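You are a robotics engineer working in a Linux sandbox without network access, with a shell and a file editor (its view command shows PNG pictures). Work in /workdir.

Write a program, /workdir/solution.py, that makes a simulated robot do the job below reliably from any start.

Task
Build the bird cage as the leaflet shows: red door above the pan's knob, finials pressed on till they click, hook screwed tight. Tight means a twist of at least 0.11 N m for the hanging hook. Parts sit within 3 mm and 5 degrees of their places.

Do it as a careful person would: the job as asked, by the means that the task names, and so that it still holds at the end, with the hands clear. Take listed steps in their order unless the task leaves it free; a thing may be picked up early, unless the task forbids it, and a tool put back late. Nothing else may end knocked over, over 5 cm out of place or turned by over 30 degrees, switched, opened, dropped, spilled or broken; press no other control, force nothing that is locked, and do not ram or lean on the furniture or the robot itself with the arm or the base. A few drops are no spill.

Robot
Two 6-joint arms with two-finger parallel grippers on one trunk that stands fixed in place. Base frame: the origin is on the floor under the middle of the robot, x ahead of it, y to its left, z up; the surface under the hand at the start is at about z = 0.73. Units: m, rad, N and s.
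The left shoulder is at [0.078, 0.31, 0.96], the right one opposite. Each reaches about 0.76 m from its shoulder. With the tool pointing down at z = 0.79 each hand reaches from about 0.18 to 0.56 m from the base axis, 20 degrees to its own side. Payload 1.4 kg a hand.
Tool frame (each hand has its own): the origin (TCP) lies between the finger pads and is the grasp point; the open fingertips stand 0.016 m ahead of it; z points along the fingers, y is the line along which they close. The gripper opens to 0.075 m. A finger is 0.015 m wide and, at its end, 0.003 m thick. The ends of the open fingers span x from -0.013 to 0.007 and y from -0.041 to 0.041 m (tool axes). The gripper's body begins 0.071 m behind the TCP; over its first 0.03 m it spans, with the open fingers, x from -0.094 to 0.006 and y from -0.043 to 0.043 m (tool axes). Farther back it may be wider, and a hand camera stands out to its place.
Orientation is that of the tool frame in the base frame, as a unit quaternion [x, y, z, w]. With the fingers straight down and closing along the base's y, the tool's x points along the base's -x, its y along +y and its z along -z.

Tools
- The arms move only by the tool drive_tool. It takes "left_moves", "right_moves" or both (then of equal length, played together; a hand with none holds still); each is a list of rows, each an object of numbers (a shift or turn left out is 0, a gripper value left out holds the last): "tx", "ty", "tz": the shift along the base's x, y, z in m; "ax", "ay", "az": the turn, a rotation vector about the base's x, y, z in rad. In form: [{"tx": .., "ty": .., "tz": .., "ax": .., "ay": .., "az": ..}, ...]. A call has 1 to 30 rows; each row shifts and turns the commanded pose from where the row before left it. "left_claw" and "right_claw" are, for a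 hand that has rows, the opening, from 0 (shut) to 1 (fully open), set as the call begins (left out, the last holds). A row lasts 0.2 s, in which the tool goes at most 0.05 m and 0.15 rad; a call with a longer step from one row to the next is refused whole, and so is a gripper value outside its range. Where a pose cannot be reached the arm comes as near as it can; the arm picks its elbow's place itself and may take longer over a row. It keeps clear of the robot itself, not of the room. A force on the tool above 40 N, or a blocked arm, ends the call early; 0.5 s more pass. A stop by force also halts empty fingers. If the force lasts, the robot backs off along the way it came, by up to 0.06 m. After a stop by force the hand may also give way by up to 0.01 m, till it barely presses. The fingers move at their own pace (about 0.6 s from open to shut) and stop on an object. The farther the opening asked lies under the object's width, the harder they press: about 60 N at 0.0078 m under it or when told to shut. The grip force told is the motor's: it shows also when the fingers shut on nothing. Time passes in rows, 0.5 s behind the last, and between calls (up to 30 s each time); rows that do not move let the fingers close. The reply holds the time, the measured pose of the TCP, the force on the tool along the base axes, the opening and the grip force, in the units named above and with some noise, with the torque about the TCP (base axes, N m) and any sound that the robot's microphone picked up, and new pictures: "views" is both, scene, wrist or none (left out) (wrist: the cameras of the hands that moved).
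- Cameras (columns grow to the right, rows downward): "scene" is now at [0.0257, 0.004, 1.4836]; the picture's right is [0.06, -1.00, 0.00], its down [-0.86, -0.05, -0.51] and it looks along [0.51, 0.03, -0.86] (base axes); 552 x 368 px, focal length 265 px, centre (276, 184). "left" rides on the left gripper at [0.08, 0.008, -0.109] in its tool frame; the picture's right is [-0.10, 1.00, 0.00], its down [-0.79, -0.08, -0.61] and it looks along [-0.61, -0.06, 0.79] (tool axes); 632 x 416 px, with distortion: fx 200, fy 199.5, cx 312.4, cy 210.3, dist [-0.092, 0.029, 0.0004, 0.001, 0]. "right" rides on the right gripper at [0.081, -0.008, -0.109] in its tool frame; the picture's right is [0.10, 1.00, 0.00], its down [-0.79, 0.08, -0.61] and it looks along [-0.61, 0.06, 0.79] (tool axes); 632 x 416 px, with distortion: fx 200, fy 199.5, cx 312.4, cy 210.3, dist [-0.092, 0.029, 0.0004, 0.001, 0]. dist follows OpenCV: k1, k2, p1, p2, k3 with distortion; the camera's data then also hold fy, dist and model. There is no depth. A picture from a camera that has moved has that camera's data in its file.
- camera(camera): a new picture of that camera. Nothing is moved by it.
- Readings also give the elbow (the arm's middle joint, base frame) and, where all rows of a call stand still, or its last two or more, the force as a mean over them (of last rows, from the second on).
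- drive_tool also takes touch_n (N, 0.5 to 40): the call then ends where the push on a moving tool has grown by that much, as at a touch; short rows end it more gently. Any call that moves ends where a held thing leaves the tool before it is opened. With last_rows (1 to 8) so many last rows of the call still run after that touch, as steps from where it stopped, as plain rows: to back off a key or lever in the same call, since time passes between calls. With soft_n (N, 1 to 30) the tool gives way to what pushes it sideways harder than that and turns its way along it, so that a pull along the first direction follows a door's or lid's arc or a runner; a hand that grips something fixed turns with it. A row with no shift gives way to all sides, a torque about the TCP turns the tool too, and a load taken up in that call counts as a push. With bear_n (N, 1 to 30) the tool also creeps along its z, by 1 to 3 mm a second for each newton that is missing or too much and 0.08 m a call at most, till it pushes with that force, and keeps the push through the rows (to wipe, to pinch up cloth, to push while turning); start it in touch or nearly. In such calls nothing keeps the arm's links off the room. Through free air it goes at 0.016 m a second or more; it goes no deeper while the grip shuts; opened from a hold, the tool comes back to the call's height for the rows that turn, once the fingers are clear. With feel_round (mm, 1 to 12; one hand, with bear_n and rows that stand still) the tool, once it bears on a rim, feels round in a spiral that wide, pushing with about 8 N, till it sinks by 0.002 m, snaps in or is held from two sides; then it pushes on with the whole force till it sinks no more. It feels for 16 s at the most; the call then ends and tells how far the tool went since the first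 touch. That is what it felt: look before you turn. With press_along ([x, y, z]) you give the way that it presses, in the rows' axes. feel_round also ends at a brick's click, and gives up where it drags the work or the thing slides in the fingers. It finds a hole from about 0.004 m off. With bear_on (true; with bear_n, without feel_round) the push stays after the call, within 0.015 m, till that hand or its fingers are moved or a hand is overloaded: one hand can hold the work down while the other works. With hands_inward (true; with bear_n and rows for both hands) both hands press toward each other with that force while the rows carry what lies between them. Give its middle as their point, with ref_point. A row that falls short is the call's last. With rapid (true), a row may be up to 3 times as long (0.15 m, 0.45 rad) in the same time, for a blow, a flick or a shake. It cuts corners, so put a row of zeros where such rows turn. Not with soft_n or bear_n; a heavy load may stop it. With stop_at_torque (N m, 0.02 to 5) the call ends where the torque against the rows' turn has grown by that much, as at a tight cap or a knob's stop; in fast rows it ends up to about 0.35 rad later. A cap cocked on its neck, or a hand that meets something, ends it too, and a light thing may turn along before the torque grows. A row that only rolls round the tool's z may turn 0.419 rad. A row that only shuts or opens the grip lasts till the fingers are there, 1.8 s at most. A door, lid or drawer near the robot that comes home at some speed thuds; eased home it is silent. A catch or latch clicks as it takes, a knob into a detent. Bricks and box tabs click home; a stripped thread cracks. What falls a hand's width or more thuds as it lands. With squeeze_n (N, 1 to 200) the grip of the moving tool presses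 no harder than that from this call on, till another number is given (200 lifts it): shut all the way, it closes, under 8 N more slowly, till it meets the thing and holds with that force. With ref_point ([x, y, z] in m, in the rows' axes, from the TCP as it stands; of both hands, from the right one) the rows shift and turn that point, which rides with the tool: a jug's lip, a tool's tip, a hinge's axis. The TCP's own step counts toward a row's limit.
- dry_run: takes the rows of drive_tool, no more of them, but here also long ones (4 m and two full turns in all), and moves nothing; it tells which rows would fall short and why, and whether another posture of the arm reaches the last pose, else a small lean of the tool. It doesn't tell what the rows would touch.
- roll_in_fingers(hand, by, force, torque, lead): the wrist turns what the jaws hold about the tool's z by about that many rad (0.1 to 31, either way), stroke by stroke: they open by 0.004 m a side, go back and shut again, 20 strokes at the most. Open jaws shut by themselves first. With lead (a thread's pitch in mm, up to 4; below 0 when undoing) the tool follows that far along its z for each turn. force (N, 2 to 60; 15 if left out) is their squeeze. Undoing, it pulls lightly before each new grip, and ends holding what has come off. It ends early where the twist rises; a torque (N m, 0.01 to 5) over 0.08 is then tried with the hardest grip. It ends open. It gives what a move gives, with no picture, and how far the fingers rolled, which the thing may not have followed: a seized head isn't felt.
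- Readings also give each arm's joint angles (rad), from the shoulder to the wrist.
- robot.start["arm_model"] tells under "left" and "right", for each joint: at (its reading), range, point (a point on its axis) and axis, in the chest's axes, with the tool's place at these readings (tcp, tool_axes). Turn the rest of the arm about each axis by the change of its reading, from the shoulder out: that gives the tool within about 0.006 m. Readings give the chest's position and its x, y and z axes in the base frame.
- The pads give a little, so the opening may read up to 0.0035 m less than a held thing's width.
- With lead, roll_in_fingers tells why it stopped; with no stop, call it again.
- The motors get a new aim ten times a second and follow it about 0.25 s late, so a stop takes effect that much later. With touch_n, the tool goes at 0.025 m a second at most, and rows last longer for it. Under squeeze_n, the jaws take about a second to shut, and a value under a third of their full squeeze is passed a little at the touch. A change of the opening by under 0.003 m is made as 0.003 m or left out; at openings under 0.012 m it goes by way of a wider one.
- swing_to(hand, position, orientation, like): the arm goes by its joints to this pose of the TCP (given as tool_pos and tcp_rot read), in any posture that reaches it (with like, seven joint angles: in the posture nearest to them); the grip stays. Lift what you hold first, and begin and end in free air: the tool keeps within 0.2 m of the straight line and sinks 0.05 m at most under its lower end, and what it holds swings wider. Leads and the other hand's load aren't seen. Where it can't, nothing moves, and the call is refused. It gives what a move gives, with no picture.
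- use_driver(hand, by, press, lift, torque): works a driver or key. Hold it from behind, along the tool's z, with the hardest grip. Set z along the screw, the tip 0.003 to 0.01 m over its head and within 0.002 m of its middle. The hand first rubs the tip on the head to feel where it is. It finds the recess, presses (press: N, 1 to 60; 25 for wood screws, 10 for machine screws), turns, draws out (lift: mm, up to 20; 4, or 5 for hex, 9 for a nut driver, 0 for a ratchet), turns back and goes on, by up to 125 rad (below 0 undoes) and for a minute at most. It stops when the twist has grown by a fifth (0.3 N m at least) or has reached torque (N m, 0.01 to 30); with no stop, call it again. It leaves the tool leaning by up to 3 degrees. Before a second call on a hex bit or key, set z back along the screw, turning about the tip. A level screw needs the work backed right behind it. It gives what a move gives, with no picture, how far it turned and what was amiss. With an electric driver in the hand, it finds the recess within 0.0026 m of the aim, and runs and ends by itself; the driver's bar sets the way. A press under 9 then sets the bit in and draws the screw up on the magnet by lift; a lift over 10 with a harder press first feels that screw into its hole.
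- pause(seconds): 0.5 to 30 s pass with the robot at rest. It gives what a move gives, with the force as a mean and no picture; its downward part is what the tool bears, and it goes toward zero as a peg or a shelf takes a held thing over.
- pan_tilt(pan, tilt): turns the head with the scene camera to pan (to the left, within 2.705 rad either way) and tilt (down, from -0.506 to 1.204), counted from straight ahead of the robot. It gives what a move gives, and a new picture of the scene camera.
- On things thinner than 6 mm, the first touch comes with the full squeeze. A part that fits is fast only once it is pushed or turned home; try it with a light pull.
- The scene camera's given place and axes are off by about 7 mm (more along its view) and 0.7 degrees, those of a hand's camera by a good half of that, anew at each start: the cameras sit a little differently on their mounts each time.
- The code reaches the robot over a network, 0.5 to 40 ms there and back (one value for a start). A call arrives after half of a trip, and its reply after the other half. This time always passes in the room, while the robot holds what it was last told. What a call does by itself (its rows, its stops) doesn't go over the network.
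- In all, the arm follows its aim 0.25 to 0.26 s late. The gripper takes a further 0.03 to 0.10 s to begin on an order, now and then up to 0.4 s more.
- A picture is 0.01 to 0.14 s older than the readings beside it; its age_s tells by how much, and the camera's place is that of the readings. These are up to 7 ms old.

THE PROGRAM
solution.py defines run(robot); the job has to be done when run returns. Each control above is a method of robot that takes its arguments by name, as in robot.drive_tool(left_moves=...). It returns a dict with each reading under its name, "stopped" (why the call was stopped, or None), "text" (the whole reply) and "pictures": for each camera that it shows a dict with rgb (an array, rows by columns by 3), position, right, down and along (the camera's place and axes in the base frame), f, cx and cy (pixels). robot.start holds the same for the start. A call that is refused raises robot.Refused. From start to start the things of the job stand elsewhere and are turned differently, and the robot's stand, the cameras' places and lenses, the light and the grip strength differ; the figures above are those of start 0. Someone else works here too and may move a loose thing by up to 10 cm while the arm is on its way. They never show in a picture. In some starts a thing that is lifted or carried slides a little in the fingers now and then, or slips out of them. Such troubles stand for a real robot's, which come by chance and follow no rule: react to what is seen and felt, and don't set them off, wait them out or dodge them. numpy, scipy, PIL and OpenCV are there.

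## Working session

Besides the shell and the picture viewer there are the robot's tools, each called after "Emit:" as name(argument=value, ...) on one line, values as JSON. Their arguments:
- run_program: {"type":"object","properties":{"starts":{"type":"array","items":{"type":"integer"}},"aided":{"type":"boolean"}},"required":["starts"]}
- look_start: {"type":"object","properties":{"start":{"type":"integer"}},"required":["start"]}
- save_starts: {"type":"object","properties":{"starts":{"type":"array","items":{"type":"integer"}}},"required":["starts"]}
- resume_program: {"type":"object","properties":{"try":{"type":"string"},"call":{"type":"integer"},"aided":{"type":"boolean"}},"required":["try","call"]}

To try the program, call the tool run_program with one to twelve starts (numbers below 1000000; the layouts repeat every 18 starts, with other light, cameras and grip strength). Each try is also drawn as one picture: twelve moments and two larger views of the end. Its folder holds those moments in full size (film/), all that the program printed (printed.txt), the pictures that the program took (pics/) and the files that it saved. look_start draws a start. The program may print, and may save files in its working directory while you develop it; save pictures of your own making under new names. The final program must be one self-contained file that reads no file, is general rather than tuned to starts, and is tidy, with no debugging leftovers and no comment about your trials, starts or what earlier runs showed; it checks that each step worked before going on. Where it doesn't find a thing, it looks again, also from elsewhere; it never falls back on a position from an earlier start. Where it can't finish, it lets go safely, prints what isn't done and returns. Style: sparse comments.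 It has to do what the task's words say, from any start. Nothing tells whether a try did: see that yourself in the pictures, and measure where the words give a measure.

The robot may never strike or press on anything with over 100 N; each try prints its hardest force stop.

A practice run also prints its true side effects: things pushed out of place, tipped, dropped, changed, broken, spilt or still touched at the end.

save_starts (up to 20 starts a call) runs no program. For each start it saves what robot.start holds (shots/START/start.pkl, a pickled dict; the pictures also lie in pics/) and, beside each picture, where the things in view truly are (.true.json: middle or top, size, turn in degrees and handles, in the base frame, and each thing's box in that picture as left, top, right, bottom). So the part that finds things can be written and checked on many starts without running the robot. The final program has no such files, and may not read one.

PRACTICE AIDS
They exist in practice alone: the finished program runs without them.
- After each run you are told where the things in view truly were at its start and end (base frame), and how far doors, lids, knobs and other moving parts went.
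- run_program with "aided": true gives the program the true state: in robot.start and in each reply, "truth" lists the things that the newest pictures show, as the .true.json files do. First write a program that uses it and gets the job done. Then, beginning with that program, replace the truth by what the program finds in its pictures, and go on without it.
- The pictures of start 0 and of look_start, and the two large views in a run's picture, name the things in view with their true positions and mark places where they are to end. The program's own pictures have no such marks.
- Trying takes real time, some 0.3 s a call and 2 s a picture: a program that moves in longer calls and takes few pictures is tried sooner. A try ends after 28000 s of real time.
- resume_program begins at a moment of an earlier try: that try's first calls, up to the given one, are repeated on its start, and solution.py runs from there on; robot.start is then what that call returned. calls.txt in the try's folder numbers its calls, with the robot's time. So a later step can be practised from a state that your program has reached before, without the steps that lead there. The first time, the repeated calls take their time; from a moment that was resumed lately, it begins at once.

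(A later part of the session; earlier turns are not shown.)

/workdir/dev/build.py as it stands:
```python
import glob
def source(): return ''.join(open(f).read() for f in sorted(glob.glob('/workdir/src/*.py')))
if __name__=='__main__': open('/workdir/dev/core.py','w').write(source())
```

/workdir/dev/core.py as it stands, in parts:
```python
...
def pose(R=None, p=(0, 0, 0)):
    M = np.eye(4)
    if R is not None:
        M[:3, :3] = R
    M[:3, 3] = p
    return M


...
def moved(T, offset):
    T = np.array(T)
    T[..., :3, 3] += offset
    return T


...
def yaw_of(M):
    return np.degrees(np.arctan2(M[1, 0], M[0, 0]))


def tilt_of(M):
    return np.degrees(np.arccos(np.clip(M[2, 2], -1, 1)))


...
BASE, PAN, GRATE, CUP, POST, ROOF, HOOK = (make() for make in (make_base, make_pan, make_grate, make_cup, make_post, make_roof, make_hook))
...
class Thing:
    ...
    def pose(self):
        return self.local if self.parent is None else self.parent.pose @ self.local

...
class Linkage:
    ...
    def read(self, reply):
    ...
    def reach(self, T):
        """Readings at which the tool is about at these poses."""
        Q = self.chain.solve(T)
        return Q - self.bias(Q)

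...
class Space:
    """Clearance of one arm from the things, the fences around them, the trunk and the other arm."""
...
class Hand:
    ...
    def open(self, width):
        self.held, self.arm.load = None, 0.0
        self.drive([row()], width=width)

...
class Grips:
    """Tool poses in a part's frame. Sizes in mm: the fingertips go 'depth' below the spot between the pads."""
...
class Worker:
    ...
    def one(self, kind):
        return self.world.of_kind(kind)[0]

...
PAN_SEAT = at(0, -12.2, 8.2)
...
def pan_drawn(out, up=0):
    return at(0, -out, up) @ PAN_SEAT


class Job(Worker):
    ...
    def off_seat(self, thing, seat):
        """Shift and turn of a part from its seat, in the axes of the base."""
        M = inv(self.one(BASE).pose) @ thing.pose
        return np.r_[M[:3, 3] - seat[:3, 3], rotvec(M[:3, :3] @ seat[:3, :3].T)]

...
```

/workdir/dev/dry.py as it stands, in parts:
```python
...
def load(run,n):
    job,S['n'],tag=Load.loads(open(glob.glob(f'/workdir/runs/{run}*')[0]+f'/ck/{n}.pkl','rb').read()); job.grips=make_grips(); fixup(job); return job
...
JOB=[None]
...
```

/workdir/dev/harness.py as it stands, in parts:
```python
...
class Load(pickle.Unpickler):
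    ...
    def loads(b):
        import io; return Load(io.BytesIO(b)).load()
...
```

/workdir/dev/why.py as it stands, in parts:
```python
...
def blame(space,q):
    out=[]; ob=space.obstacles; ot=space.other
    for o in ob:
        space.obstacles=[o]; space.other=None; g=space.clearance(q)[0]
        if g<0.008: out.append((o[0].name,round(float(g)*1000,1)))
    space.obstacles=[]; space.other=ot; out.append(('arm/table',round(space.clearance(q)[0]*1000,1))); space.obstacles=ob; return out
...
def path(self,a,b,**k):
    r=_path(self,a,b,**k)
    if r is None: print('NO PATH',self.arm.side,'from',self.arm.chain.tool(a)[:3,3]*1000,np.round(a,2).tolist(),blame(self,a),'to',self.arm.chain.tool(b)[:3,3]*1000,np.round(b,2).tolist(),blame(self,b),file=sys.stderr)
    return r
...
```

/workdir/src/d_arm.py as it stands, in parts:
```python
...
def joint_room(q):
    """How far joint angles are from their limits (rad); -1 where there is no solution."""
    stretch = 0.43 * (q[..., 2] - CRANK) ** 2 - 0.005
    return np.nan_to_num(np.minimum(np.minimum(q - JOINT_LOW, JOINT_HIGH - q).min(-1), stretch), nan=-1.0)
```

```bash
cd /workdir; cat > /tmp/p.py <<'E'
import sys; sys.path.insert(0,'/workdir/dev')
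from dry import *
for s in (18,19,20,21):
    out=[]
    for f in sorted(glob.glob(f'/workdir/runs/022_start{s}/ck/*.pkl'),key=lambda f:int(f.split('/')[-1][:-4])):
        job,n,tag=Load.loads(open(f,'rb').read())
        if tag.startswith('step') and job.k>2:
            out.append('%d:%.1f'%(job.k-1,1000*job.off_seat(job.one(PAN),PAN_SEAT)[1]))
    print(s,*out, job.one(BASE).pose[:3,3]*1000, yaw_of(job.one(BASE).pose))
E
python3 /tmp/p.py; cat runs/022_start18/printed.txt; cat dev/alldry.py dev/fake.py dev/why.py; grep -n "slid\|pan off" runs/022_start18/trace.txt
```

```text
18 2:-0.2 3:-11.6 4:-12.1 5:-11.9 6:-11.9 7:-11.9 8:-11.9 9:-11.9 10:-11.8 11:-11.8 12:-11.8 13:-11.8 14:-11.8 15:-11.8 16:-11.8 17:-11.8 18:-11.7 19:-11.7 20:-11.7 21:-11.7 22:-11.7 [394.3  34.8 728.3] -83.0833953698665
19 2:-0.3 3:-5.5 4:-5.7 5:-5.7 6:-5.7 7:-5.6 8:-5.6 9:-5.6 10:-5.7 11:-5.7 12:-5.7 13:-5.7 14:-5.7 15:-5.7 16:-5.7 17:-5.7 18:-5.7 19:-5.7 20:-5.7 21:-5.7 22:-5.7 [376.   48.5 726.6] -75.35300180255746
20 2:-1.0 3:-13.8 4:-13.7 5:-13.9 6:-14.0 7:-14.0 8:-14.0 9:-14.0 10:-14.0 11:-14.0 12:-14.0 13:-14.0 14:-14.0 15:-14.0 16:-14.0 17:-14.0 18:-14.0 19:-14.0 20:-14.0 21:-14.0 22:-14.0 [385.    7.9 730. ] -83.06063709046228
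21 2:-0.4 3:-3.7 4:-3.2 5:-4.1 6:-4.3 7:-4.3 8:-4.4 9:-4.4 10:-4.7 11:-4.7 12:-4.7 13:-4.8 14:-4.8 15:-4.8 16:-4.8 17:-4.8 18:-4.8 19:-4.8 [366.5  35.5 724.6] -75.13810137112026
pt(step); job.k=k+1; checkpoint(job,f'step {k} done')
             ~~~~~~~~~~~^^^^^^
  File "/workdir/dev/core.py", line 2510, in attempt
    return step()
  File "/workdir/dev/core.py", line 2491, in inspect
    self.push_pan()
    ~~~~~~~~~~~~~^^
  File "/workdir/dev/core.py", line 2196, in push_pan
    raise Trouble("no hand reaches the pan's knob")
core.Trouble: no hand reaches the pan's knob

import sys; sys.path.insert(0,'/workdir/dev')
from dry import *
for s in eval(sys.argv[1]):
    job=load('fake',s); out=[]; core.log=lambda *a:out.append(a); t=time.time()
    import io,contextlib
    try:
        with contextlib.redirect_stdout(io.StringIO()): go(job,int(sys.argv[2]) if len(sys.argv)>2 else 99)
        res='ok'
    except Trouble as e: res=f'FAIL step {job.k}: {e}'
    B=job.one(BASE).pose
    fits=[a for a in out if a[0]=='fit']
    print(s,res,'%.0fs'%(time.time()-t),'base',(B[:2,3]*1000).round(),round(yaw_of(B)),'ease %.2f'%job.ease_of_work(B,[]),[a[2:] for a in out if a[0]=='work pose'][-1:],'slides',sum(a[0]=='slid' for a in out),'picks',len(fits),'early' if len(fits)>1 and fits[1][1]=='grate' and min(i for i,a in enumerate(out) if a is fits[1])<max([0]+[i for i,a in enumerate(out) if a[0]=='slid']) else '','told',sum(a[0]=='told' for a in out),'relays',sum(a[0]=='relay' for a in out),'low',[(a[1],float(a[3])) for a in fits if a[3]<-0.2],flush=True)
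"""Worlds for all layouts from the saved truth, for dry runs."""
import sys; sys.path.insert(0,'/workdir/dev')
from dry import *
import json
NAMES={'cage base':BASE,'sliding pan':PAN,'floor grate':GRATE,'cage roof':ROOF,'feed cup':CUP,'grooved post':POST,'door panel':DOOR,'plain long panel':LONG,'short panel':SHORT,'perch':PERCH}
class Fake:
    class Refused(Exception): pass
def make(s):
    r=Fake(); r.start=pickle.load(open(f'/workdir/shots/{s}/start.pkl','rb')); T={}
    for f in glob.glob(f'/workdir/shots/{s}/pics/*.true.json'):
        for t in json.load(open(f))['things']: T[t['name'],tuple(t['centre'])]=t
    job=Job(r); S['job']=job; w=job.world; P={}
    for t in T.values():
        k=NAMES.get(t['name'])
        if k: P.setdefault(k,[]).append(pose(rz(t['yaw']),(*t['centre'][:2],0)))
    def add(k,M):
        th=w.add(k,w.table,M,spread(8, 8, 0.2, 0.1, 0.1, 4))
        for m,X,sd in CONTENTS.get(k,()): w.add(m,th,X,sd)
    for k in (BASE,PAN,GRATE,ROOF,CUP):
        for M in P.get(k,()): add(k,M@shift(0,.0122*(k is PAN),0))
    def mean(Ms): return np.mean([M[:3,3] for M in Ms],0)
    def axis(Ms): p=np.array([M[:2,3] for M in Ms]); d=p[p[:,1].argmax()]-p[p[:,1].argmin()]; return np.degrees(np.arctan2(d[1],d[0]))
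    add(BLOCK,pose(rz(axis(P[POST])),mean(P[POST])))
    add(REST,pose(P[PERCH][0][:3,:3]@rz(90),mean(P[PERCH])))
    add(RACK,P[LONG][0]@at(0,-26.1,0))
    for c in ('right','scene'):
        if job.missing():
            see=World.see; World.see=lambda *a:None; ta=Job.tell_apart; Job.tell_apart=lambda *a:None
            job.discover(Picture(c,r.start['pictures'][c])); World.see=see; Job.tell_apart=ta
    note=[k.name for k in job.missing()]
    if STRIP in job.missing(): add(STRIP,pose(rz(10),job.one(ROOF).local[:3,3]+(-0.02,-0.2,0)))
    while CUP in job.missing(): add(CUP,pose(None,job.one(GRATE).local[:3,3]+(0.05*len(w.of_kind(CUP)),-0.2,0)))
    job.set_fences(); job.k=1; job.patterns={}; job.rig.reply=None
    for h in job.hands.values(): h.arm.q=PARKED[h.side].copy(); h.goal=h.arm.q.copy()
    os.makedirs('/workdir/runs/fake/ck',exist_ok=True); open(f'/workdir/runs/fake/ck/{s}.pkl','wb').write(Dump.dumps((job,0,'fake'))); return job,note
def plan(job,title):
    im=np.full((330,620,3),255,np.uint8)
    for t in job.world.things:
        for c,h in zip(t.kind.centres,t.kind.halves):
            q=apply(t.pose,c+h*np.array([(1,1,0),(1,-1,0),(-1,-1,0),(-1,1,0)])); cv2.polylines(im,[np.int32(np.c_[340-500*q[:,1],400-500*q[:,0]])],True,(0,0,200) if t.kind in(BASE,PAN) else (90,90,90),1)
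    cv2.putText(im,str(title),(5,20),0,.7,(0,0,0),2); return im
if __name__=='__main__':
    ims=[]
    for s in range(18):
        job,note=make(s); print(s,note,round(job.front,3)); ims.append(plan(job,s))
    cv2.imwrite('/workdir/v/a.png',np.vstack([np.hstack(ims[i:i+3]) for i in range(0,18,3)]))
import sys; sys.path.insert(0,'/workdir/dev')
from dry import *
import io,contextlib
def blame(space,q):
    out=[]; ob=space.obstacles; ot=space.other
    for o in ob:
        space.obstacles=[o]; space.other=None; g=space.clearance(q)[0]
        if g<0.008: out.append((o[0].name,round(float(g)*1000,1)))
    space.obstacles=[]; space.other=ot; out.append(('arm/table',round(space.clearance(q)[0]*1000,1))); space.obstacles=ob; return out
_path=Space.path
def path(self,a,b,**k):
    r=_path(self,a,b,**k)
    if r is None: print('NO PATH',self.arm.side,'from',self.arm.chain.tool(a)[:3,3]*1000,np.round(a,2).tolist(),blame(self,a),'to',self.arm.chain.tool(b)[:3,3]*1000,np.round(b,2).tolist(),blame(self,b),file=sys.stderr)
    return r
Space.path=path
if __name__=='__main__':
  for s in eval(sys.argv[1]):
    job=load('fake',s); out=[]; core.log=lambda *a:out.append(a)
    try:
        with contextlib.redirect_stdout(io.StringIO()): go(job)
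    except Trouble as e:
        print(s,job.k,e,[a for a in out if a[0]=='fit'][-1],[f.name for f in traceback.extract_tb(e.__traceback__)][2:])
        open(f'/workdir/runs/fake/ck/{100+s}.pkl','wb').write(Dump.dumps((job,0,'fail')))
48:[33] pan off [ 0.7  1.   1.7  0.  -0.4 -0.1] lag -1.0 0.8292709035415213
51:[35] pan off [ 0.5  0.5  1.  -0.1 -0.4 -0.2] lag -0.5 0.8514527415375842
54:[37] pan off [ 1.   0.7  0.7 -0.1 -0.3 -0.2] lag -0.6 0.8232424577766794
57:[39] pan off [ 0.5  0.2  0.7 -0.1 -0.2 -0.2] lag -0.4 0.8515925947537238
70:[49] pan off [-0.  -0.2 -0.1 -0.1  0.   0.2] [0.7 0.6 0.3 0.2 0.2 0.3]
86:[59] slid [-8.2 15.9  0.9  0.1 -0.   2.5] [1.7 0.5 0. ]
89:[61] slid [-5.3  7.7  0.8 -0.1  0.   1.8] [ 1.8  0.6 -0.5]
92:[63] slid [ 0.4  1.9  0.8 -0.1 -0.  -0.1] [2.8 1.1 0.3]
95:[65] slid [ 3.2  0.1  0.8 -0.2 -0.1 -0.7] [2.4 1.6 0.7]
98:[67] slid [ 3.9  0.2  1.1 -0.1 -0.1 -0.4] [2.  0.8 1.3]
101:[69] slid [ 2.9 -1.4  1.  -0.1 -0.1 -0.4] [0.7 0.8 0.7]
130:[89]    slid [-1.5  1.4 -5.2] [ 3.  -3.1  0.1] [ 0.8  1.1 -0.8]
165:[112]    slid [ 1.  -0.6 -3.5] [ 8.7 -8.3 -0.1] [0.2 0.5 1.6]
200:[135]    slid [ 1.7 -1.2 -5. ] [ 8.8 -8.3  0. ] [-0.9  0.8  0. ]
236:[159]    slid [ 1.1  0.5 -2.8] [ 8.9 -9.  -0.3] [-0.9  1.2 -0.9]
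271:[182]    slid [ 0.4  0.1 -3.9] [ 9.1 -8.8 -0.3] [0.6 0.8 0.2]
308:[207]    slid [ 0.6  0.8 -3.2] [ 8.9 -9.1 -0.1] [ 1.2 -1.   1. ]
345:[232]    slid [ 0.2  0.3 -3.8] [ 9.1 -8.8  0.1] [ 1.1 -0.5 -0.1]
397:[270]    slid [-2.1  5.1 -8.9] [-9.3 -1.9 -0.4] [0.5 0.6 0.4]
439:[300]    slid [ 2.5  4.8 -6.6] [-9.  -0.9 -0.2] [ 0.8 -0.4  0.8]
544:[374]    slid [ 2.9  3.4 -5.1] [ 9.4 -0.5  0.1] [1.4 0.1 0.6]
586:[404]    slid [ 4.1  5.  -4.4] [ 9.3 -0.5  0.4] [0.1 0.3 1. ]
```

```bash
cd /workdir; cat > /tmp/p.py <<'E'
import sys; sys.path.insert(0,'/workdir/dev')
from why import *
job=load('022_start19',77); JOB[0]=job
base,pan=job.one(BASE),job.one(PAN)
poke = Grips(PAN, [((0, -106, 10), range(0, 360, 15))], (0, 15, 30, 45), 15, 6, 0, 0, 0, gap=0)
print(len(poke.poses))
for h in job.hands.values():
    sp=Space(job.world,h.arm,0,[pan],np.zeros((0,3)),alone=True)
    for G,F,A in zip(poke.poses,poke.frames,poke.aways):
        T=[pan.pose@G,base.pose@pan_drawn(-10)@G,pan.pose@moved(G,.05*A)]
        Q=h.arm.reach(np.array(T)); r=joint_room(Q).min()
        if r>0: print(h.side,round(yaw_of(F)),round(180-tilt_of(G)),'%.2f'%r,[blame(sp,q) for q in Q])
E
python3 /tmp/p.py
```

```text
87
left 0 0 0.71 [[('arm/table', np.float64(10.0))], [('arm/table', np.float64(11.1))], [('arm/table', np.float64(40.0))]]
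left 0 15 0.76 [[('arm/table', np.float64(10.1))], [('arm/table', np.float64(11.1))], [('arm/table', np.float64(40.0))]]
left 0 30 0.47 [[('arm/table', np.float64(10.0))], [('arm/table', np.float64(11.1))], [('arm/table', np.float64(40.0))]]
left 0 45 0.19 [[('trunk', -7.5), ('arm/table', np.float64(10.0))], [('base', 7.8), ('trunk', 4.7), ('arm/table', np.float64(11.1))], [('arm/table', np.float64(40.0))]]
left 15 0 0.71 [[('arm/table', np.float64(10.0))], [('arm/table', np.float64(11.1))], [('arm/table', np.float64(40.0))]]
left 15 15 0.75 [[('trunk', 7.3), ('arm/table', np.float64(10.1))], [('arm/table', np.float64(11.1))], [('trunk', 4.1), ('arm/table', np.float64(40.0))]]
left 15 30 0.44 [[('trunk', -4.2), ('arm/table', np.float64(10.0))], [('arm/table', np.float64(11.1))], [('trunk', -10.8), ('arm/table', np.float64(40.0))]]
left 15 45 0.14 [[('trunk', -20.4), ('arm/table', np.float64(10.0))], [('trunk', -13.6), ('arm/table', np.float64(11.1))], [('trunk', -21.1), ('arm/table', np.float64(40.0))]]
left 30 0 0.71 [[('trunk', 5.2), ('arm/table', np.float64(10.0))], [('arm/table', np.float64(11.1))], [('trunk', 5.3), ('arm/table', np.float64(40.0))]]
left 30 15 0.75 [[('trunk', -15.9), ('arm/table', np.float64(10.0))], [('trunk', 0.3), ('arm/table', np.float64(11.2))], [('trunk', -20.5), ('arm/table', np.float64(40.0))]]
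left 30 30 0.45 [[('trunk', -22.0), ('arm/table', np.float64(10.0))], [('trunk', -15.4), ('arm/table', np.float64(11.1))], [('trunk', -22.0), ('arm/table', np.float64(40.0))]]
left 30 45 0.15 [[('trunk', -27.1), ('arm/table', np.float64(10.0))], [('trunk', -22.0), ('arm/table', np.float64(11.1))], [('trunk', -24.2), ('arm/table', np.float64(40.0))]]
left 45 0 0.72 [[('trunk', -7.9), ('arm/table', np.float64(10.0))], [('base', 4.6), ('trunk', 7.5), ('arm/table', np.float64(11.1))], [('trunk', -7.8), ('arm/table', np.float64(40.0))]]
left 45 15 0.75 [[('trunk', -22.0), ('arm/table', np.float64(10.0))], [('trunk', -17.8), ('arm/table', np.float64(11.2))], [('trunk', -22.0), ('arm/table', np.float64(40.0))]]
left 45 30 0.49 [[('trunk', -22.0), ('arm/table', np.float64(10.0))], [('trunk', -22.0), ('arm/table', np.float64(11.1))], [('trunk', -22.0), ('arm/table', np.float64(40.0))]]
left 45 45 0.23 [[('trunk', -41.8), ('arm/table', np.float64(10.0))], [('trunk', -26.3), ('arm/table', np.float64(11.1))], [('trunk', -30.3), ('arm/table', np.float64(40.0))]]
left 60 15 0.74 [[('trunk', -22.0), ('arm/table', np.float64(10.0))], [('base', 7.0), ('trunk', -22.0), ('arm/table', np.float64(11.2))], [('trunk', -22.0), ('arm/table', np.float64(40.0))]]
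left 60 30 0.55 [[('trunk', -22.0), ('arm/table', np.float64(10.0))], [('trunk', -22.0), ('arm/table', np.float64(11.1))], [('trunk', -22.0), ('arm/table', np.float64(40.0))]]
left 60 45 0.36 [[('trunk', -47.0), ('arm/table', np.float64(10.0))], [('trunk', -35.8), ('arm/table', np.float64(11.1))], [('trunk', -32.8), ('arm/table', np.float64(40.0))]]
left 75 15 0.74 [[('trunk', -22.0), ('arm/table', np.float64(10.0))], [('base', 5.9), ('trunk', -22.0), ('arm/table', np.float64(11.2))], [('trunk', -22.0), ('arm/table', np.float64(40.0))]]
left 75 30 0.59 [[('trunk', -22.0), ('arm/table', np.float64(10.0))], [('trunk', -22.0), ('arm/table', np.float64(11.1))], [('trunk', -22.0), ('arm/table', np.float64(40.0))]]
left 75 45 0.44 [[('trunk', -47.0), ('arm/table', np.float64(10.0))], [('trunk', -39.0), ('arm/table', np.float64(11.1))], [('trunk', -32.9), ('arm/table', np.float64(40.0))]]
left 90 15 0.73 [[('trunk', -22.0), ('arm/table', np.float64(10.0))], [('base', 6.2), ('trunk', -22.0), ('arm/table', np.float64(11.2))], [('trunk', -22.0), ('arm/table', np.float64(40.0))]]
left 90 30 0.58 [[('trunk', -22.0), ('arm/table', np.float64(10.0))], [('trunk', -22.0), ('arm/table', np.float64(11.1))], [('trunk', -22.0), ('arm/table', np.float64(40.0))]]
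left 90 45 0.43 [[('trunk', -47.0), ('arm/table', np.float64(10.0))], [('trunk', -35.7), ('arm/table', np.float64(11.1))], [('trunk', -33.1), ('arm/table', np.float64(40.0))]]
left 105 15 0.56 [[('trunk', -22.0), ('arm/table', np.float64(10.0))], [('base', 5.9), ('trunk', -17.5), ('arm/table', np.float64(11.2))], [('trunk', -22.0), ('arm/table', np.float64(40.0))]]
left 105 30 0.39 [[('trunk', -22.0), ('arm/table', np.float64(10.0))], [('trunk', -22.0), ('arm/table', np.float64(11.1))], [('trunk', -22.0), ('arm/table', np.float64(40.0))]]
left 105 45 0.16 [[('trunk', -39.5), ('arm/table', np.float64(10.0))], [('trunk', -26.1), ('arm/table', np.float64(11.1))], [('trunk', -28.5), ('arm/table', np.float64(40.0))]]
left 120 15 0.29 [[('trunk', -12.0), ('arm/table', np.float64(10.0))], [('base', 7.0), ('trunk', 0.7), ('arm/table', np.float64(11.2))], [('trunk', -16.3), ('arm/table', np.float64(40.0))]]
left 120 30 0.10 [[('trunk', -22.0), ('arm/table', np.float64(10.0))], [('trunk', -15.0), ('arm/table', np.float64(11.1))], [('trunk', -22.0), ('arm/table', np.float64(40.0))]]
left 135 0 0.18 [[('arm/table', np.float64(10.0))], [('base', 4.6), ('arm/table', np.float64(11.1))], [('arm/table', np.float64(40.0))]]
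left 135 15 0.02 [[('arm/table', np.float64(10.0))], [('arm/table', np.float64(11.2))], [('arm/table', np.float64(40.0))]]
left -90 0 0.16 [[('trunk', -10.0), ('arm/table', np.float64(10.0))], [('trunk', 3.0), ('arm/table', np.float64(11.1))], [('trunk', -10.0), ('arm/table', np.float64(40.0))]]
left -90 15 0.02 [[('arm/table', np.float64(10.0))], [('arm/table', np.float64(11.1))], [('arm/table', np.float64(40.0))]]
left -75 0 0.43 [[('trunk', -10.0), ('arm/table', np.float64(10.0))], [('trunk', 2.7), ('arm/table', np.float64(11.1))], [('trunk', -10.0), ('arm/table', np.float64(40.0))]]
left -75 15 0.29 [[('arm/table', np.float64(10.0))], [('arm/table', np.float64(11.1))], [('arm/table', np.float64(40.0))]]
left -75 30 0.13 [[('arm/table', np.float64(10.0))], [('base', 1.5), ('arm/table', np.float64(11.1))], [('arm/table', np.float64(40.0))]]
left -60 0 0.64 [[('trunk', -5.0), ('arm/table', np.float64(10.0))], [('arm/table', np.float64(11.1))], [('trunk', -4.9), ('arm/table', np.float64(40.0))]]
left -60 15 0.56 [[('arm/table', np.float64(10.0))], [('base', 7.0), ('arm/table', np.float64(11.1))], [('arm/table', np.float64(40.0))]]
left -60 30 0.42 [[('arm/table', np.float64(10.0))], [('base', 1.5), ('arm/table', np.float64(11.1))], [('arm/table', np.float64(40.0))]]
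left -45 0 0.65 [[('trunk', 7.1), ('arm/table', np.float64(10.0))], [('arm/table', np.float64(11.1))], [('trunk', 7.2), ('arm/table', np.float64(40.0))]]
left -45 15 0.77 [[('arm/table', np.float64(10.0))], [('base', 7.0), ('arm/table', np.float64(11.1))], [('arm/table', np.float64(40.0))]]
left -45 30 0.70 [[('arm/table', np.float64(10.0))], [('base', 1.5), ('arm/table', np.float64(11.1))], [('arm/table', np.float64(40.0))]]
left -45 45 0.58 [[('base', -17.7), ('arm/table', np.float64(10.0))], [('base', -17.7), ('arm/table', np.float64(11.1))], [('arm/table', np.float64(40.0))]]
left -30 0 0.67 [[('arm/table', np.float64(10.0))], [('arm/table', np.float64(11.1))], [('arm/table', np.float64(40.0))]]
left -30 15 0.77 [[('arm/table', np.float64(10.0))], [('base', 7.9), ('arm/table', np.float64(11.1))], [('arm/table', np.float64(40.0))]]
left -30 30 0.60 [[('arm/table', np.float64(10.0))], [('base', 1.9), ('arm/table', np.float64(11.1))], [('arm/table', np.float64(40.0))]]
left -30 45 0.46 [[('base', 4.3), ('arm/table', np.float64(10.0))], [('base', 0.0), ('arm/table', np.float64(11.1))], [('arm/table', np.float64(40.0))]]
left -15 0 0.70 [[('arm/table', np.float64(10.0))], [('arm/table', np.float64(11.1))], [('arm/table', np.float64(40.0))]]
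left -15 15 0.77 [[('arm/table', np.float64(10.0))], [('arm/table', np.float64(11.1))], [('arm/table', np.float64(40.0))]]
left -15 30 0.52 [[('arm/table', np.float64(10.0))], [('base', 6.1), ('arm/table', np.float64(11.1))], [('arm/table', np.float64(40.0))]]
left -15 45 0.30 [[('arm/table', np.float64(10.0))], [('base', 4.1), ('arm/table', np.float64(11.1))], [('arm/table', np.float64(40.0))]]
right 15 0 0.09 [[('arm/table', np.float64(10.0))], [('arm/table', np.float64(11.2))], [('arm/table', np.float64(40.0))]]
right 30 0 0.36 [[('trunk', 5.3), ('arm/table', np.float64(10.0))], [('arm/table', np.float64(11.2))], [('trunk', 5.5), ('arm/table', np.float64(40.0))]]
right 30 15 0.21 [[('trunk', -15.8), ('arm/table', np.float64(10.1))], [('trunk', 0.5), ('arm/table', np.float64(11.2))], [('trunk', -20.3), ('arm/table', np.float64(40.0))]]
right 30 30 0.04 [[('trunk', -22.0), ('arm/table', np.float64(10.1))], [('trunk', -15.2), ('arm/table', np.float64(11.2))], [('trunk', -22.0), ('arm/table', np.float64(40.0))]]
right 45 0 0.61 [[('trunk', -7.8), ('arm/table', np.float64(10.0))], [('base', 4.5), ('trunk', 7.6), ('arm/table', np.float64(11.2))], [('trunk', -7.7), ('arm/table', np.float64(40.0))]]
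right 45 15 0.48 [[('trunk', -22.0), ('arm/table', np.float64(10.1))], [('trunk', -17.7), ('arm/table', np.float64(11.2))], [('trunk', -22.0), ('arm/table', np.float64(40.0))]]
right 45 30 0.32 [[('trunk', -22.0), ('arm/table', np.float64(10.1))], [('trunk', -22.0), ('arm/table', np.float64(11.2))], [('trunk', -22.0), ('arm/table', np.float64(40.0))]]
right 45 45 0.12 [[('trunk', -41.7), ('arm/table', np.float64(10.0))], [('trunk', -26.2), ('arm/table', np.float64(11.2))], [('trunk', -30.2), ('arm/table', np.float64(40.0))]]
right 60 15 0.64 [[('trunk', -22.0), ('arm/table', np.float64(10.1))], [('base', 6.9), ('trunk', -22.0), ('arm/table', np.float64(11.2))], [('trunk', -22.0), ('arm/table', np.float64(40.0))]]
right 60 30 0.49 [[('trunk', -22.0), ('arm/table', np.float64(10.0))], [('trunk', -22.0), ('arm/table', np.float64(11.2))], [('trunk', -22.0), ('arm/table', np.float64(40.0))]]
right 60 45 0.35 [[('trunk', -47.0), ('arm/table', np.float64(10.0))], [('trunk', -35.7), ('arm/table', np.float64(11.2))], [('trunk', -32.7), ('arm/table', np.float64(40.0))]]
right 75 15 0.64 [[('trunk', -22.0), ('arm/table', np.float64(10.0))], [('base', 5.9), ('trunk', -22.0), ('arm/table', np.float64(11.2))], [('trunk', -22.0), ('arm/table', np.float64(40.0))]]
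right 75 30 0.51 [[('trunk', -22.0), ('arm/table', np.float64(10.0))], [('trunk', -22.0), ('arm/table', np.float64(11.2))], [('trunk', -22.0), ('arm/table', np.float64(40.0))]]
right 75 45 0.37 [[('trunk', -47.0), ('arm/table', np.float64(10.0))], [('trunk', -39.0), ('arm/table', np.float64(11.2))], [('trunk', -32.9), ('arm/table', np.float64(40.0))]]
right 90 15 0.65 [[('trunk', -22.0), ('arm/table', np.float64(10.0))], [('base', 6.1), ('trunk', -22.0), ('arm/table', np.float64(11.2))], [('trunk', -22.0), ('arm/table', np.float64(40.0))]]
right 90 30 0.54 [[('trunk', -22.0), ('arm/table', np.float64(10.0))], [('trunk', -22.0), ('arm/table', np.float64(11.2))], [('trunk', -22.0), ('arm/table', np.float64(40.0))]]
right 90 45 0.41 [[('trunk', -47.0), ('arm/table', np.float64(10.0))], [('trunk', -35.7), ('arm/table', np.float64(11.2))], [('trunk', -33.0), ('arm/table', np.float64(40.0))]]
right 105 15 0.65 [[('trunk', -22.0), ('arm/table', np.float64(10.0))], [('base', 5.9), ('trunk', -17.6), ('arm/table', np.float64(11.2))], [('trunk', -22.0), ('arm/table', np.float64(40.0))]]
right 105 30 0.58 [[('trunk', -22.0), ('arm/table', np.float64(10.0))], [('trunk', -22.0), ('arm/table', np.float64(11.2))], [('trunk', -22.0), ('arm/table', np.float64(40.0))]]
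right 105 45 0.31 [[('trunk', -39.5), ('arm/table', np.float64(10.0))], [('trunk', -26.1), ('arm/table', np.float64(11.2))], [('trunk', -28.5), ('arm/table', np.float64(40.0))]]
right 120 15 0.66 [[('trunk', -12.0), ('arm/table', np.float64(10.0))], [('base', 6.9), ('trunk', 0.6), ('arm/table', np.float64(11.2))], [('trunk', -16.4), ('arm/table', np.float64(40.0))]]
right 120 30 0.54 [[('trunk', -22.0), ('arm/table', np.float64(10.0))], [('trunk', -15.0), ('arm/table', np.float64(11.2))], [('trunk', -22.0), ('arm/table', np.float64(40.0))]]
right 120 45 0.23 [[('trunk', -23.8), ('arm/table', np.float64(10.0))], [('trunk', -22.0), ('arm/table', np.float64(11.2))], [('trunk', -23.7), ('arm/table', np.float64(40.0))]]
right 135 0 0.66 [[('arm/table', np.float64(10.0))], [('base', 4.6), ('arm/table', np.float64(11.2))], [('arm/table', np.float64(40.0))]]
right 135 15 0.66 [[('arm/table', np.float64(10.0))], [('arm/table', np.float64(11.2))], [('arm/table', np.float64(40.0))]]
right 135 30 0.53 [[('trunk', 1.4), ('arm/table', np.float64(10.0))], [('arm/table', np.float64(11.2))], [('trunk', -4.7), ('arm/table', np.float64(40.0))]]
right 135 45 0.22 [[('trunk', -19.7), ('arm/table', np.float64(10.0))], [('trunk', -11.2), ('arm/table', np.float64(11.2))], [('trunk', -14.1), ('arm/table', np.float64(40.0))]]
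right 150 0 0.63 [[('arm/table', np.float64(10.0))], [('arm/table', np.float64(11.2))], [('arm/table', np.float64(40.0))]]
right 150 15 0.67 [[('arm/table', np.float64(10.0))], [('arm/table', np.float64(11.2))], [('arm/table', np.float64(40.0))]]
right 150 30 0.56 [[('arm/table', np.float64(10.0))], [('arm/table', np.float64(11.2))], [('arm/table', np.float64(40.0))]]
right 150 45 0.27 [[('trunk', -4.2), ('arm/table', np.float64(10.0))], [('trunk', 6.6), ('arm/table', np.float64(11.2))], [('arm/table', np.float64(40.0))]]
right 165 0 0.60 [[('arm/table', np.float64(10.0))], [('arm/table', np.float64(11.2))], [('arm/table', np.float64(40.0))]]
right 165 15 0.67 [[('arm/table', np.float64(10.0))], [('arm/table', np.float64(11.2))], [('arm/table', np.float64(40.0))]]
right 165 30 0.62 [[('arm/table', np.float64(10.0))], [('arm/table', np.float64(11.2))], [('arm/table', np.float64(40.0))]]
right 165 45 0.38 [[('arm/table', np.float64(10.0))], [('arm/table', np.float64(11.2))], [('arm/table', np.float64(40.0))]]
right 180 0 0.58 [[('arm/table', np.float64(10.0))], [('arm/table', np.float64(11.2))], [('arm/table', np.float64(40.0))]]
right 180 15 0.67 [[('arm/table', np.float64(10.0))], [('arm/table', np.float64(11.2))], [('arm/table', np.float64(40.0))]]
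right 180 30 0.70 [[('arm/table', np.float64(10.0))], [('arm/table', np.float64(11.2))], [('arm/table', np.float64(40.0))]]
right 180 45 0.55 [[('arm/table', np.float64(10.0))], [('base', 7.8), ('arm/table', np.float64(11.1))], [('arm/table', np.float64(40.0))]]
right -165 0 0.56 [[('trunk', 4.5), ('arm/table', np.float64(10.0))], [('arm/table', np.float64(11.2))], [('trunk', 4.7), ('arm/table', np.float64(40.0))]]
right -165 15 0.67 [[('arm/table', np.float64(10.0))], [('arm/table', np.float64(11.2))], [('arm/table', np.float64(40.0))]]
right -165 30 0.79 [[('arm/table', np.float64(10.0))], [('base', 6.1), ('arm/table', np.float64(11.2))], [('arm/table', np.float64(40.0))]]
right -165 45 0.67 [[('arm/table', np.float64(10.0))], [('base', 4.1), ('arm/table', np.float64(11.1))], [('arm/table', np.float64(40.0))]]
right -150 0 0.55 [[('trunk', -6.6), ('arm/table', np.float64(10.0))], [('arm/table', np.float64(11.2))], [('trunk', -6.5), ('arm/table', np.float64(40.0))]]
right -150 15 0.67 [[('arm/table', np.float64(10.0))], [('base', 7.9), ('arm/table', np.float64(11.2))], [('arm/table', np.float64(40.0))]]
right -150 30 0.60 [[('arm/table', np.float64(10.0))], [('base', 1.9), ('arm/table', np.float64(11.2))], [('arm/table', np.float64(40.0))]]
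right -150 45 0.41 [[('base', 4.4), ('arm/table', np.float64(10.0))], [('base', 0.0), ('arm/table', np.float64(11.1))], [('arm/table', np.float64(40.0))]]
right -135 0 0.55 [[('trunk', -10.0), ('arm/table', np.float64(10.0))], [('trunk', 2.7), ('arm/table', np.float64(11.2))], [('trunk', -10.0), ('arm/table', np.float64(40.0))]]
right -135 15 0.47 [[('arm/table', np.float64(10.0))], [('base', 7.0), ('arm/table', np.float64(11.2))], [('arm/table', np.float64(40.0))]]
right -135 30 0.30 [[('arm/table', np.float64(10.0))], [('base', 1.5), ('arm/table', np.float64(11.2))], [('arm/table', np.float64(40.0))]]
right -135 45 0.09 [[('base', -18.9), ('arm/table', np.float64(10.0))], [('base', -17.6), ('arm/table', np.float64(11.1))], [('arm/table', np.float64(40.0))]]
right -120 0 0.35 [[('trunk', -10.0), ('arm/table', np.float64(10.0))], [('trunk', 3.1), ('arm/table', np.float64(11.2))], [('trunk', -10.0), ('arm/table', np.float64(40.0))]]
right -120 15 0.21 [[('arm/table', np.float64(10.0))], [('base', 7.0), ('arm/table', np.float64(11.2))], [('arm/table', np.float64(40.0))]]
right -120 30 0.03 [[('arm/table', np.float64(10.0))], [('base', 1.5), ('arm/table', np.float64(11.2))], [('arm/table', np.float64(40.0))]]
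right -105 0 0.09 [[('trunk', -5.7), ('arm/table', np.float64(10.0))], [('arm/table', np.float64(11.2))], [('trunk', -5.6), ('arm/table', np.float64(40.0))]]
```

```bash
cd /workdir; cat dev/sub.py; grep -n "TROUBLE\|heard" runs/019_start*/trace.txt runs/021_start*/trace.txt runs/022_start2[01]/trace.txt | grep -v "snap" | cut -c1-260; sed -n '/^\[256\]/,/^\[262\]/p;/^\[446\]/,/^\[451\]/p;/^\[527\]/,/^\[533\]/p' runs/022_start21/trace.txt | cut -c1-260
```

```text
def sub(p,*pairs):
    p='/workdir/src/'+p if '/' not in p else p; s=open(p).read()
    for a,b in zip(pairs[::2],pairs[1::2]):
        assert a in s,a
        s=s.replace(a,b)
    open(p,'w').write(s)

def cut(p,a,b,new):
    p='/workdir/src/'+p if '/' not in p else p; s=open(p).read(); i=s.index(a); j=s.index(b,i) if b else len(s)
    open(p,'w').write(s[:i]+new+s[j:])
runs/019_start18/trace.txt:553:[403] TROUBLE the door panel slipped out
runs/019_start18/trace.txt:567:[411] TROUBLE the door panel is nowhere to be seen
runs/019_start18/trace.txt:580:[418] TROUBLE the door panel is nowhere to be seen
runs/019_start18/trace.txt:593:[425] TROUBLE the door panel is nowhere to be seen
runs/019_start19/trace.txt:183:[128] TROUBLE the grate does not go in
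runs/019_start19/trace.txt:186:[129] TROUBLE the left hand was stopped on its way
runs/019_start19/trace.txt:189:[130] TROUBLE the left hand was stopped on its way
runs/019_start19/trace.txt:192:[131] TROUBLE the left hand was stopped on its way
runs/019_start20/trace.txt:248:[176] TROUBLE the grate does not go in
runs/019_start21/trace.txt:65:[51] TROUBLE missed the grate
runs/019_start21/trace.txt:112:[83] TROUBLE the left hand was stopped on its way
runs/019_start21/trace.txt:204:[140] TROUBLE the grate does not go in
runs/019_start21/trace.txt:207:[141] TROUBLE the left hand was stopped on its way
runs/019_start21/trace.txt:210:[142] TROUBLE the left hand was stopped on its way
runs/019_start21/trace.txt:213:[143] TROUBLE the left hand was stopped on its way
runs/021_start19/trace.txt:54:[41] TROUBLE the pan is not home
runs/021_start19/trace.txt:64:[48] TROUBLE the pan is not home
runs/021_start19/trace.txt:74:[55] TROUBLE the pan is not home
runs/021_start19/trace.txt:84:[62] TROUBLE the pan is not home
runs/021_start20/trace.txt:141:[109] TROUBLE the pan does not go into its slot
runs/021_start20/trace.txt:168:[130] TROUBLE the pan is not home
runs/021_start20/trace.txt:178:[137] TROUBLE the pan is not home
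runs/022_start20/trace.txt:110:[77] TROUBLE the pan is not home
runs/022_start20/trace.txt:148:[104] TROUBLE the base slipped out
runs/022_start20/trace.txt:1125:[800] TROUBLE no hand reaches the pan's knob
runs/022_start20/trace.txt:1128:[800] TROUBLE no hand reaches the pan's knob
runs/022_start20/trace.txt:1131:[800] TROUBLE no hand reaches the pan's knob
runs/022_start20/trace.txt:1134:[800] TROUBLE no hand reaches the pan's knob
runs/022_start21/trace.txt:392:[260] TROUBLE the short panel slipped out
runs/022_start21/trace.txt:657:[449] drive_tool r 20  t 711.8 F [-0.8, 0.1, -1.0] w 0.0 heard: thud stopped in row 6 (right hand): the held thing left the tool; the commanded pose is now the measured one
runs/022_start21/trace.txt:658:[449] TROUBLE the roof slipped out
runs/022_start21/trace.txt:776:[531] drive_tool r 14  t 824.3 F [-0.6, -0.3, -0.7] w 0.0 heard: thud stopped in row 10 (right hand): the held thing left the tool; the commanded pose is now the measured one
runs/022_start21/trace.txt:777:[531] TROUBLE the finial slipped out
runs/022_start21/trace.txt:779:[532] drive_tool r 14  t 827.8 F [-0.1, -0.5, 0.5] w 0.0 heard: thud, thud
runs/022_start21/trace.txt:804:[545] TROUBLE the finial is nowhere to be seen
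runs/022_start21/trace.txt:830:[558] TROUBLE the finial is nowhere to be seen
runs/022_start21/trace.txt:856:[571] TROUBLE the finial is nowhere to be seen
[256] drive_tool l 4  t 410.1 F [-1.2, -0.3, -0.4] w 24.2
[257] see left inn 1.2 0.18 short panel:0.89/167 [-0.  0. -0. -0.  0.  0.]
[258] drive_tool l 6  t 412.0 F [-0.7, 0.1, 0.4] w 24.2
[259] drive_tool l 1 {'squeeze_n': 200, 'left_claw': 0.0} t 412.9 F [0.6, 0.0, 1.0] w 5.0
[260] drive_tool l 7  t 414.6 F [0.1, -0.2, -0.9] w 0.0 stopped in row 7 (left hand): the held thing left the tool; the commanded pose is now the measured one
[260] TROUBLE the short panel slipped out
[260] == checkpoint trouble real 484
[261] drive_tool l 16  t 418.4 F [0.2, -0.7, 0.4] w 0.0
[262] pan_tilt r 0 {'pan': 0.0, 'tilt': 1.05} t 419.4 F [0.1, 0.2, 0.1] w 50.2
[446] drive_tool r 1 {'squeeze_n': 200, 'right_claw': 0.0} t 703.8 F [-0.7, -0.8, 1.3] w 27.0
[447] drive_tool r 7  t 705.7 F [-0.4, -0.2, -2.3] w 27.0
[448] see right inn 0.2 0.05 roof:0.89/348 [ 0.7 -0.4  0.1 -0.2 -0.2 -0.1]
[449] drive_tool r 20  t 711.8 F [-0.8, 0.1, -1.0] w 0.0 heard: thud stopped in row 6 (right hand): the held thing left the tool; the commanded pose is now the measured one
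[449] TROUBLE the roof slipped out
[449] == checkpoint trouble real 871
[450] drive_tool r 13  t 714.9 F [-0.1, 0.2, 0.5] w 0.0
[451] pan_tilt r 0 {'pan': 0.0, 'tilt': 1.05} t 715.9 F [0.1, -0.5, 0.5] w 0.0
[527] drive_tool r 5  t 818.9 F [-0.4, 0.1, 0.6] w 31.8
[528] drive_tool r 1 {'squeeze_n': 200, 'right_claw': 0.0} t 819.8 F [0.0, -0.3, 1.8] w 16.3
[529] drive_tool r 6  t 821.5 F [0.0, 0.0, -0.3] w 16.3
[530] see right inn 0.3 0.12 finial:0.77/32 [-0.  -0.  -0.1  0.   0.   0.1]
[531] drive_tool r 14  t 824.3 F [-0.6, -0.3, -0.7] w 0.0 heard: thud stopped in row 10 (right hand): the held thing left the tool; the commanded pose is now the measured one
[531] TROUBLE the finial slipped out
[531] == checkpoint trouble real 1018
[532] drive_tool r 14  t 827.8 F [-0.1, -0.5, 0.5] w 0.0 heard: thud, thud
[533] pan_tilt r 0 {'pan': 0.0, 'tilt': 1.05} t 828.8 F [0.3, 1.1, 0.7] w 0.0
```

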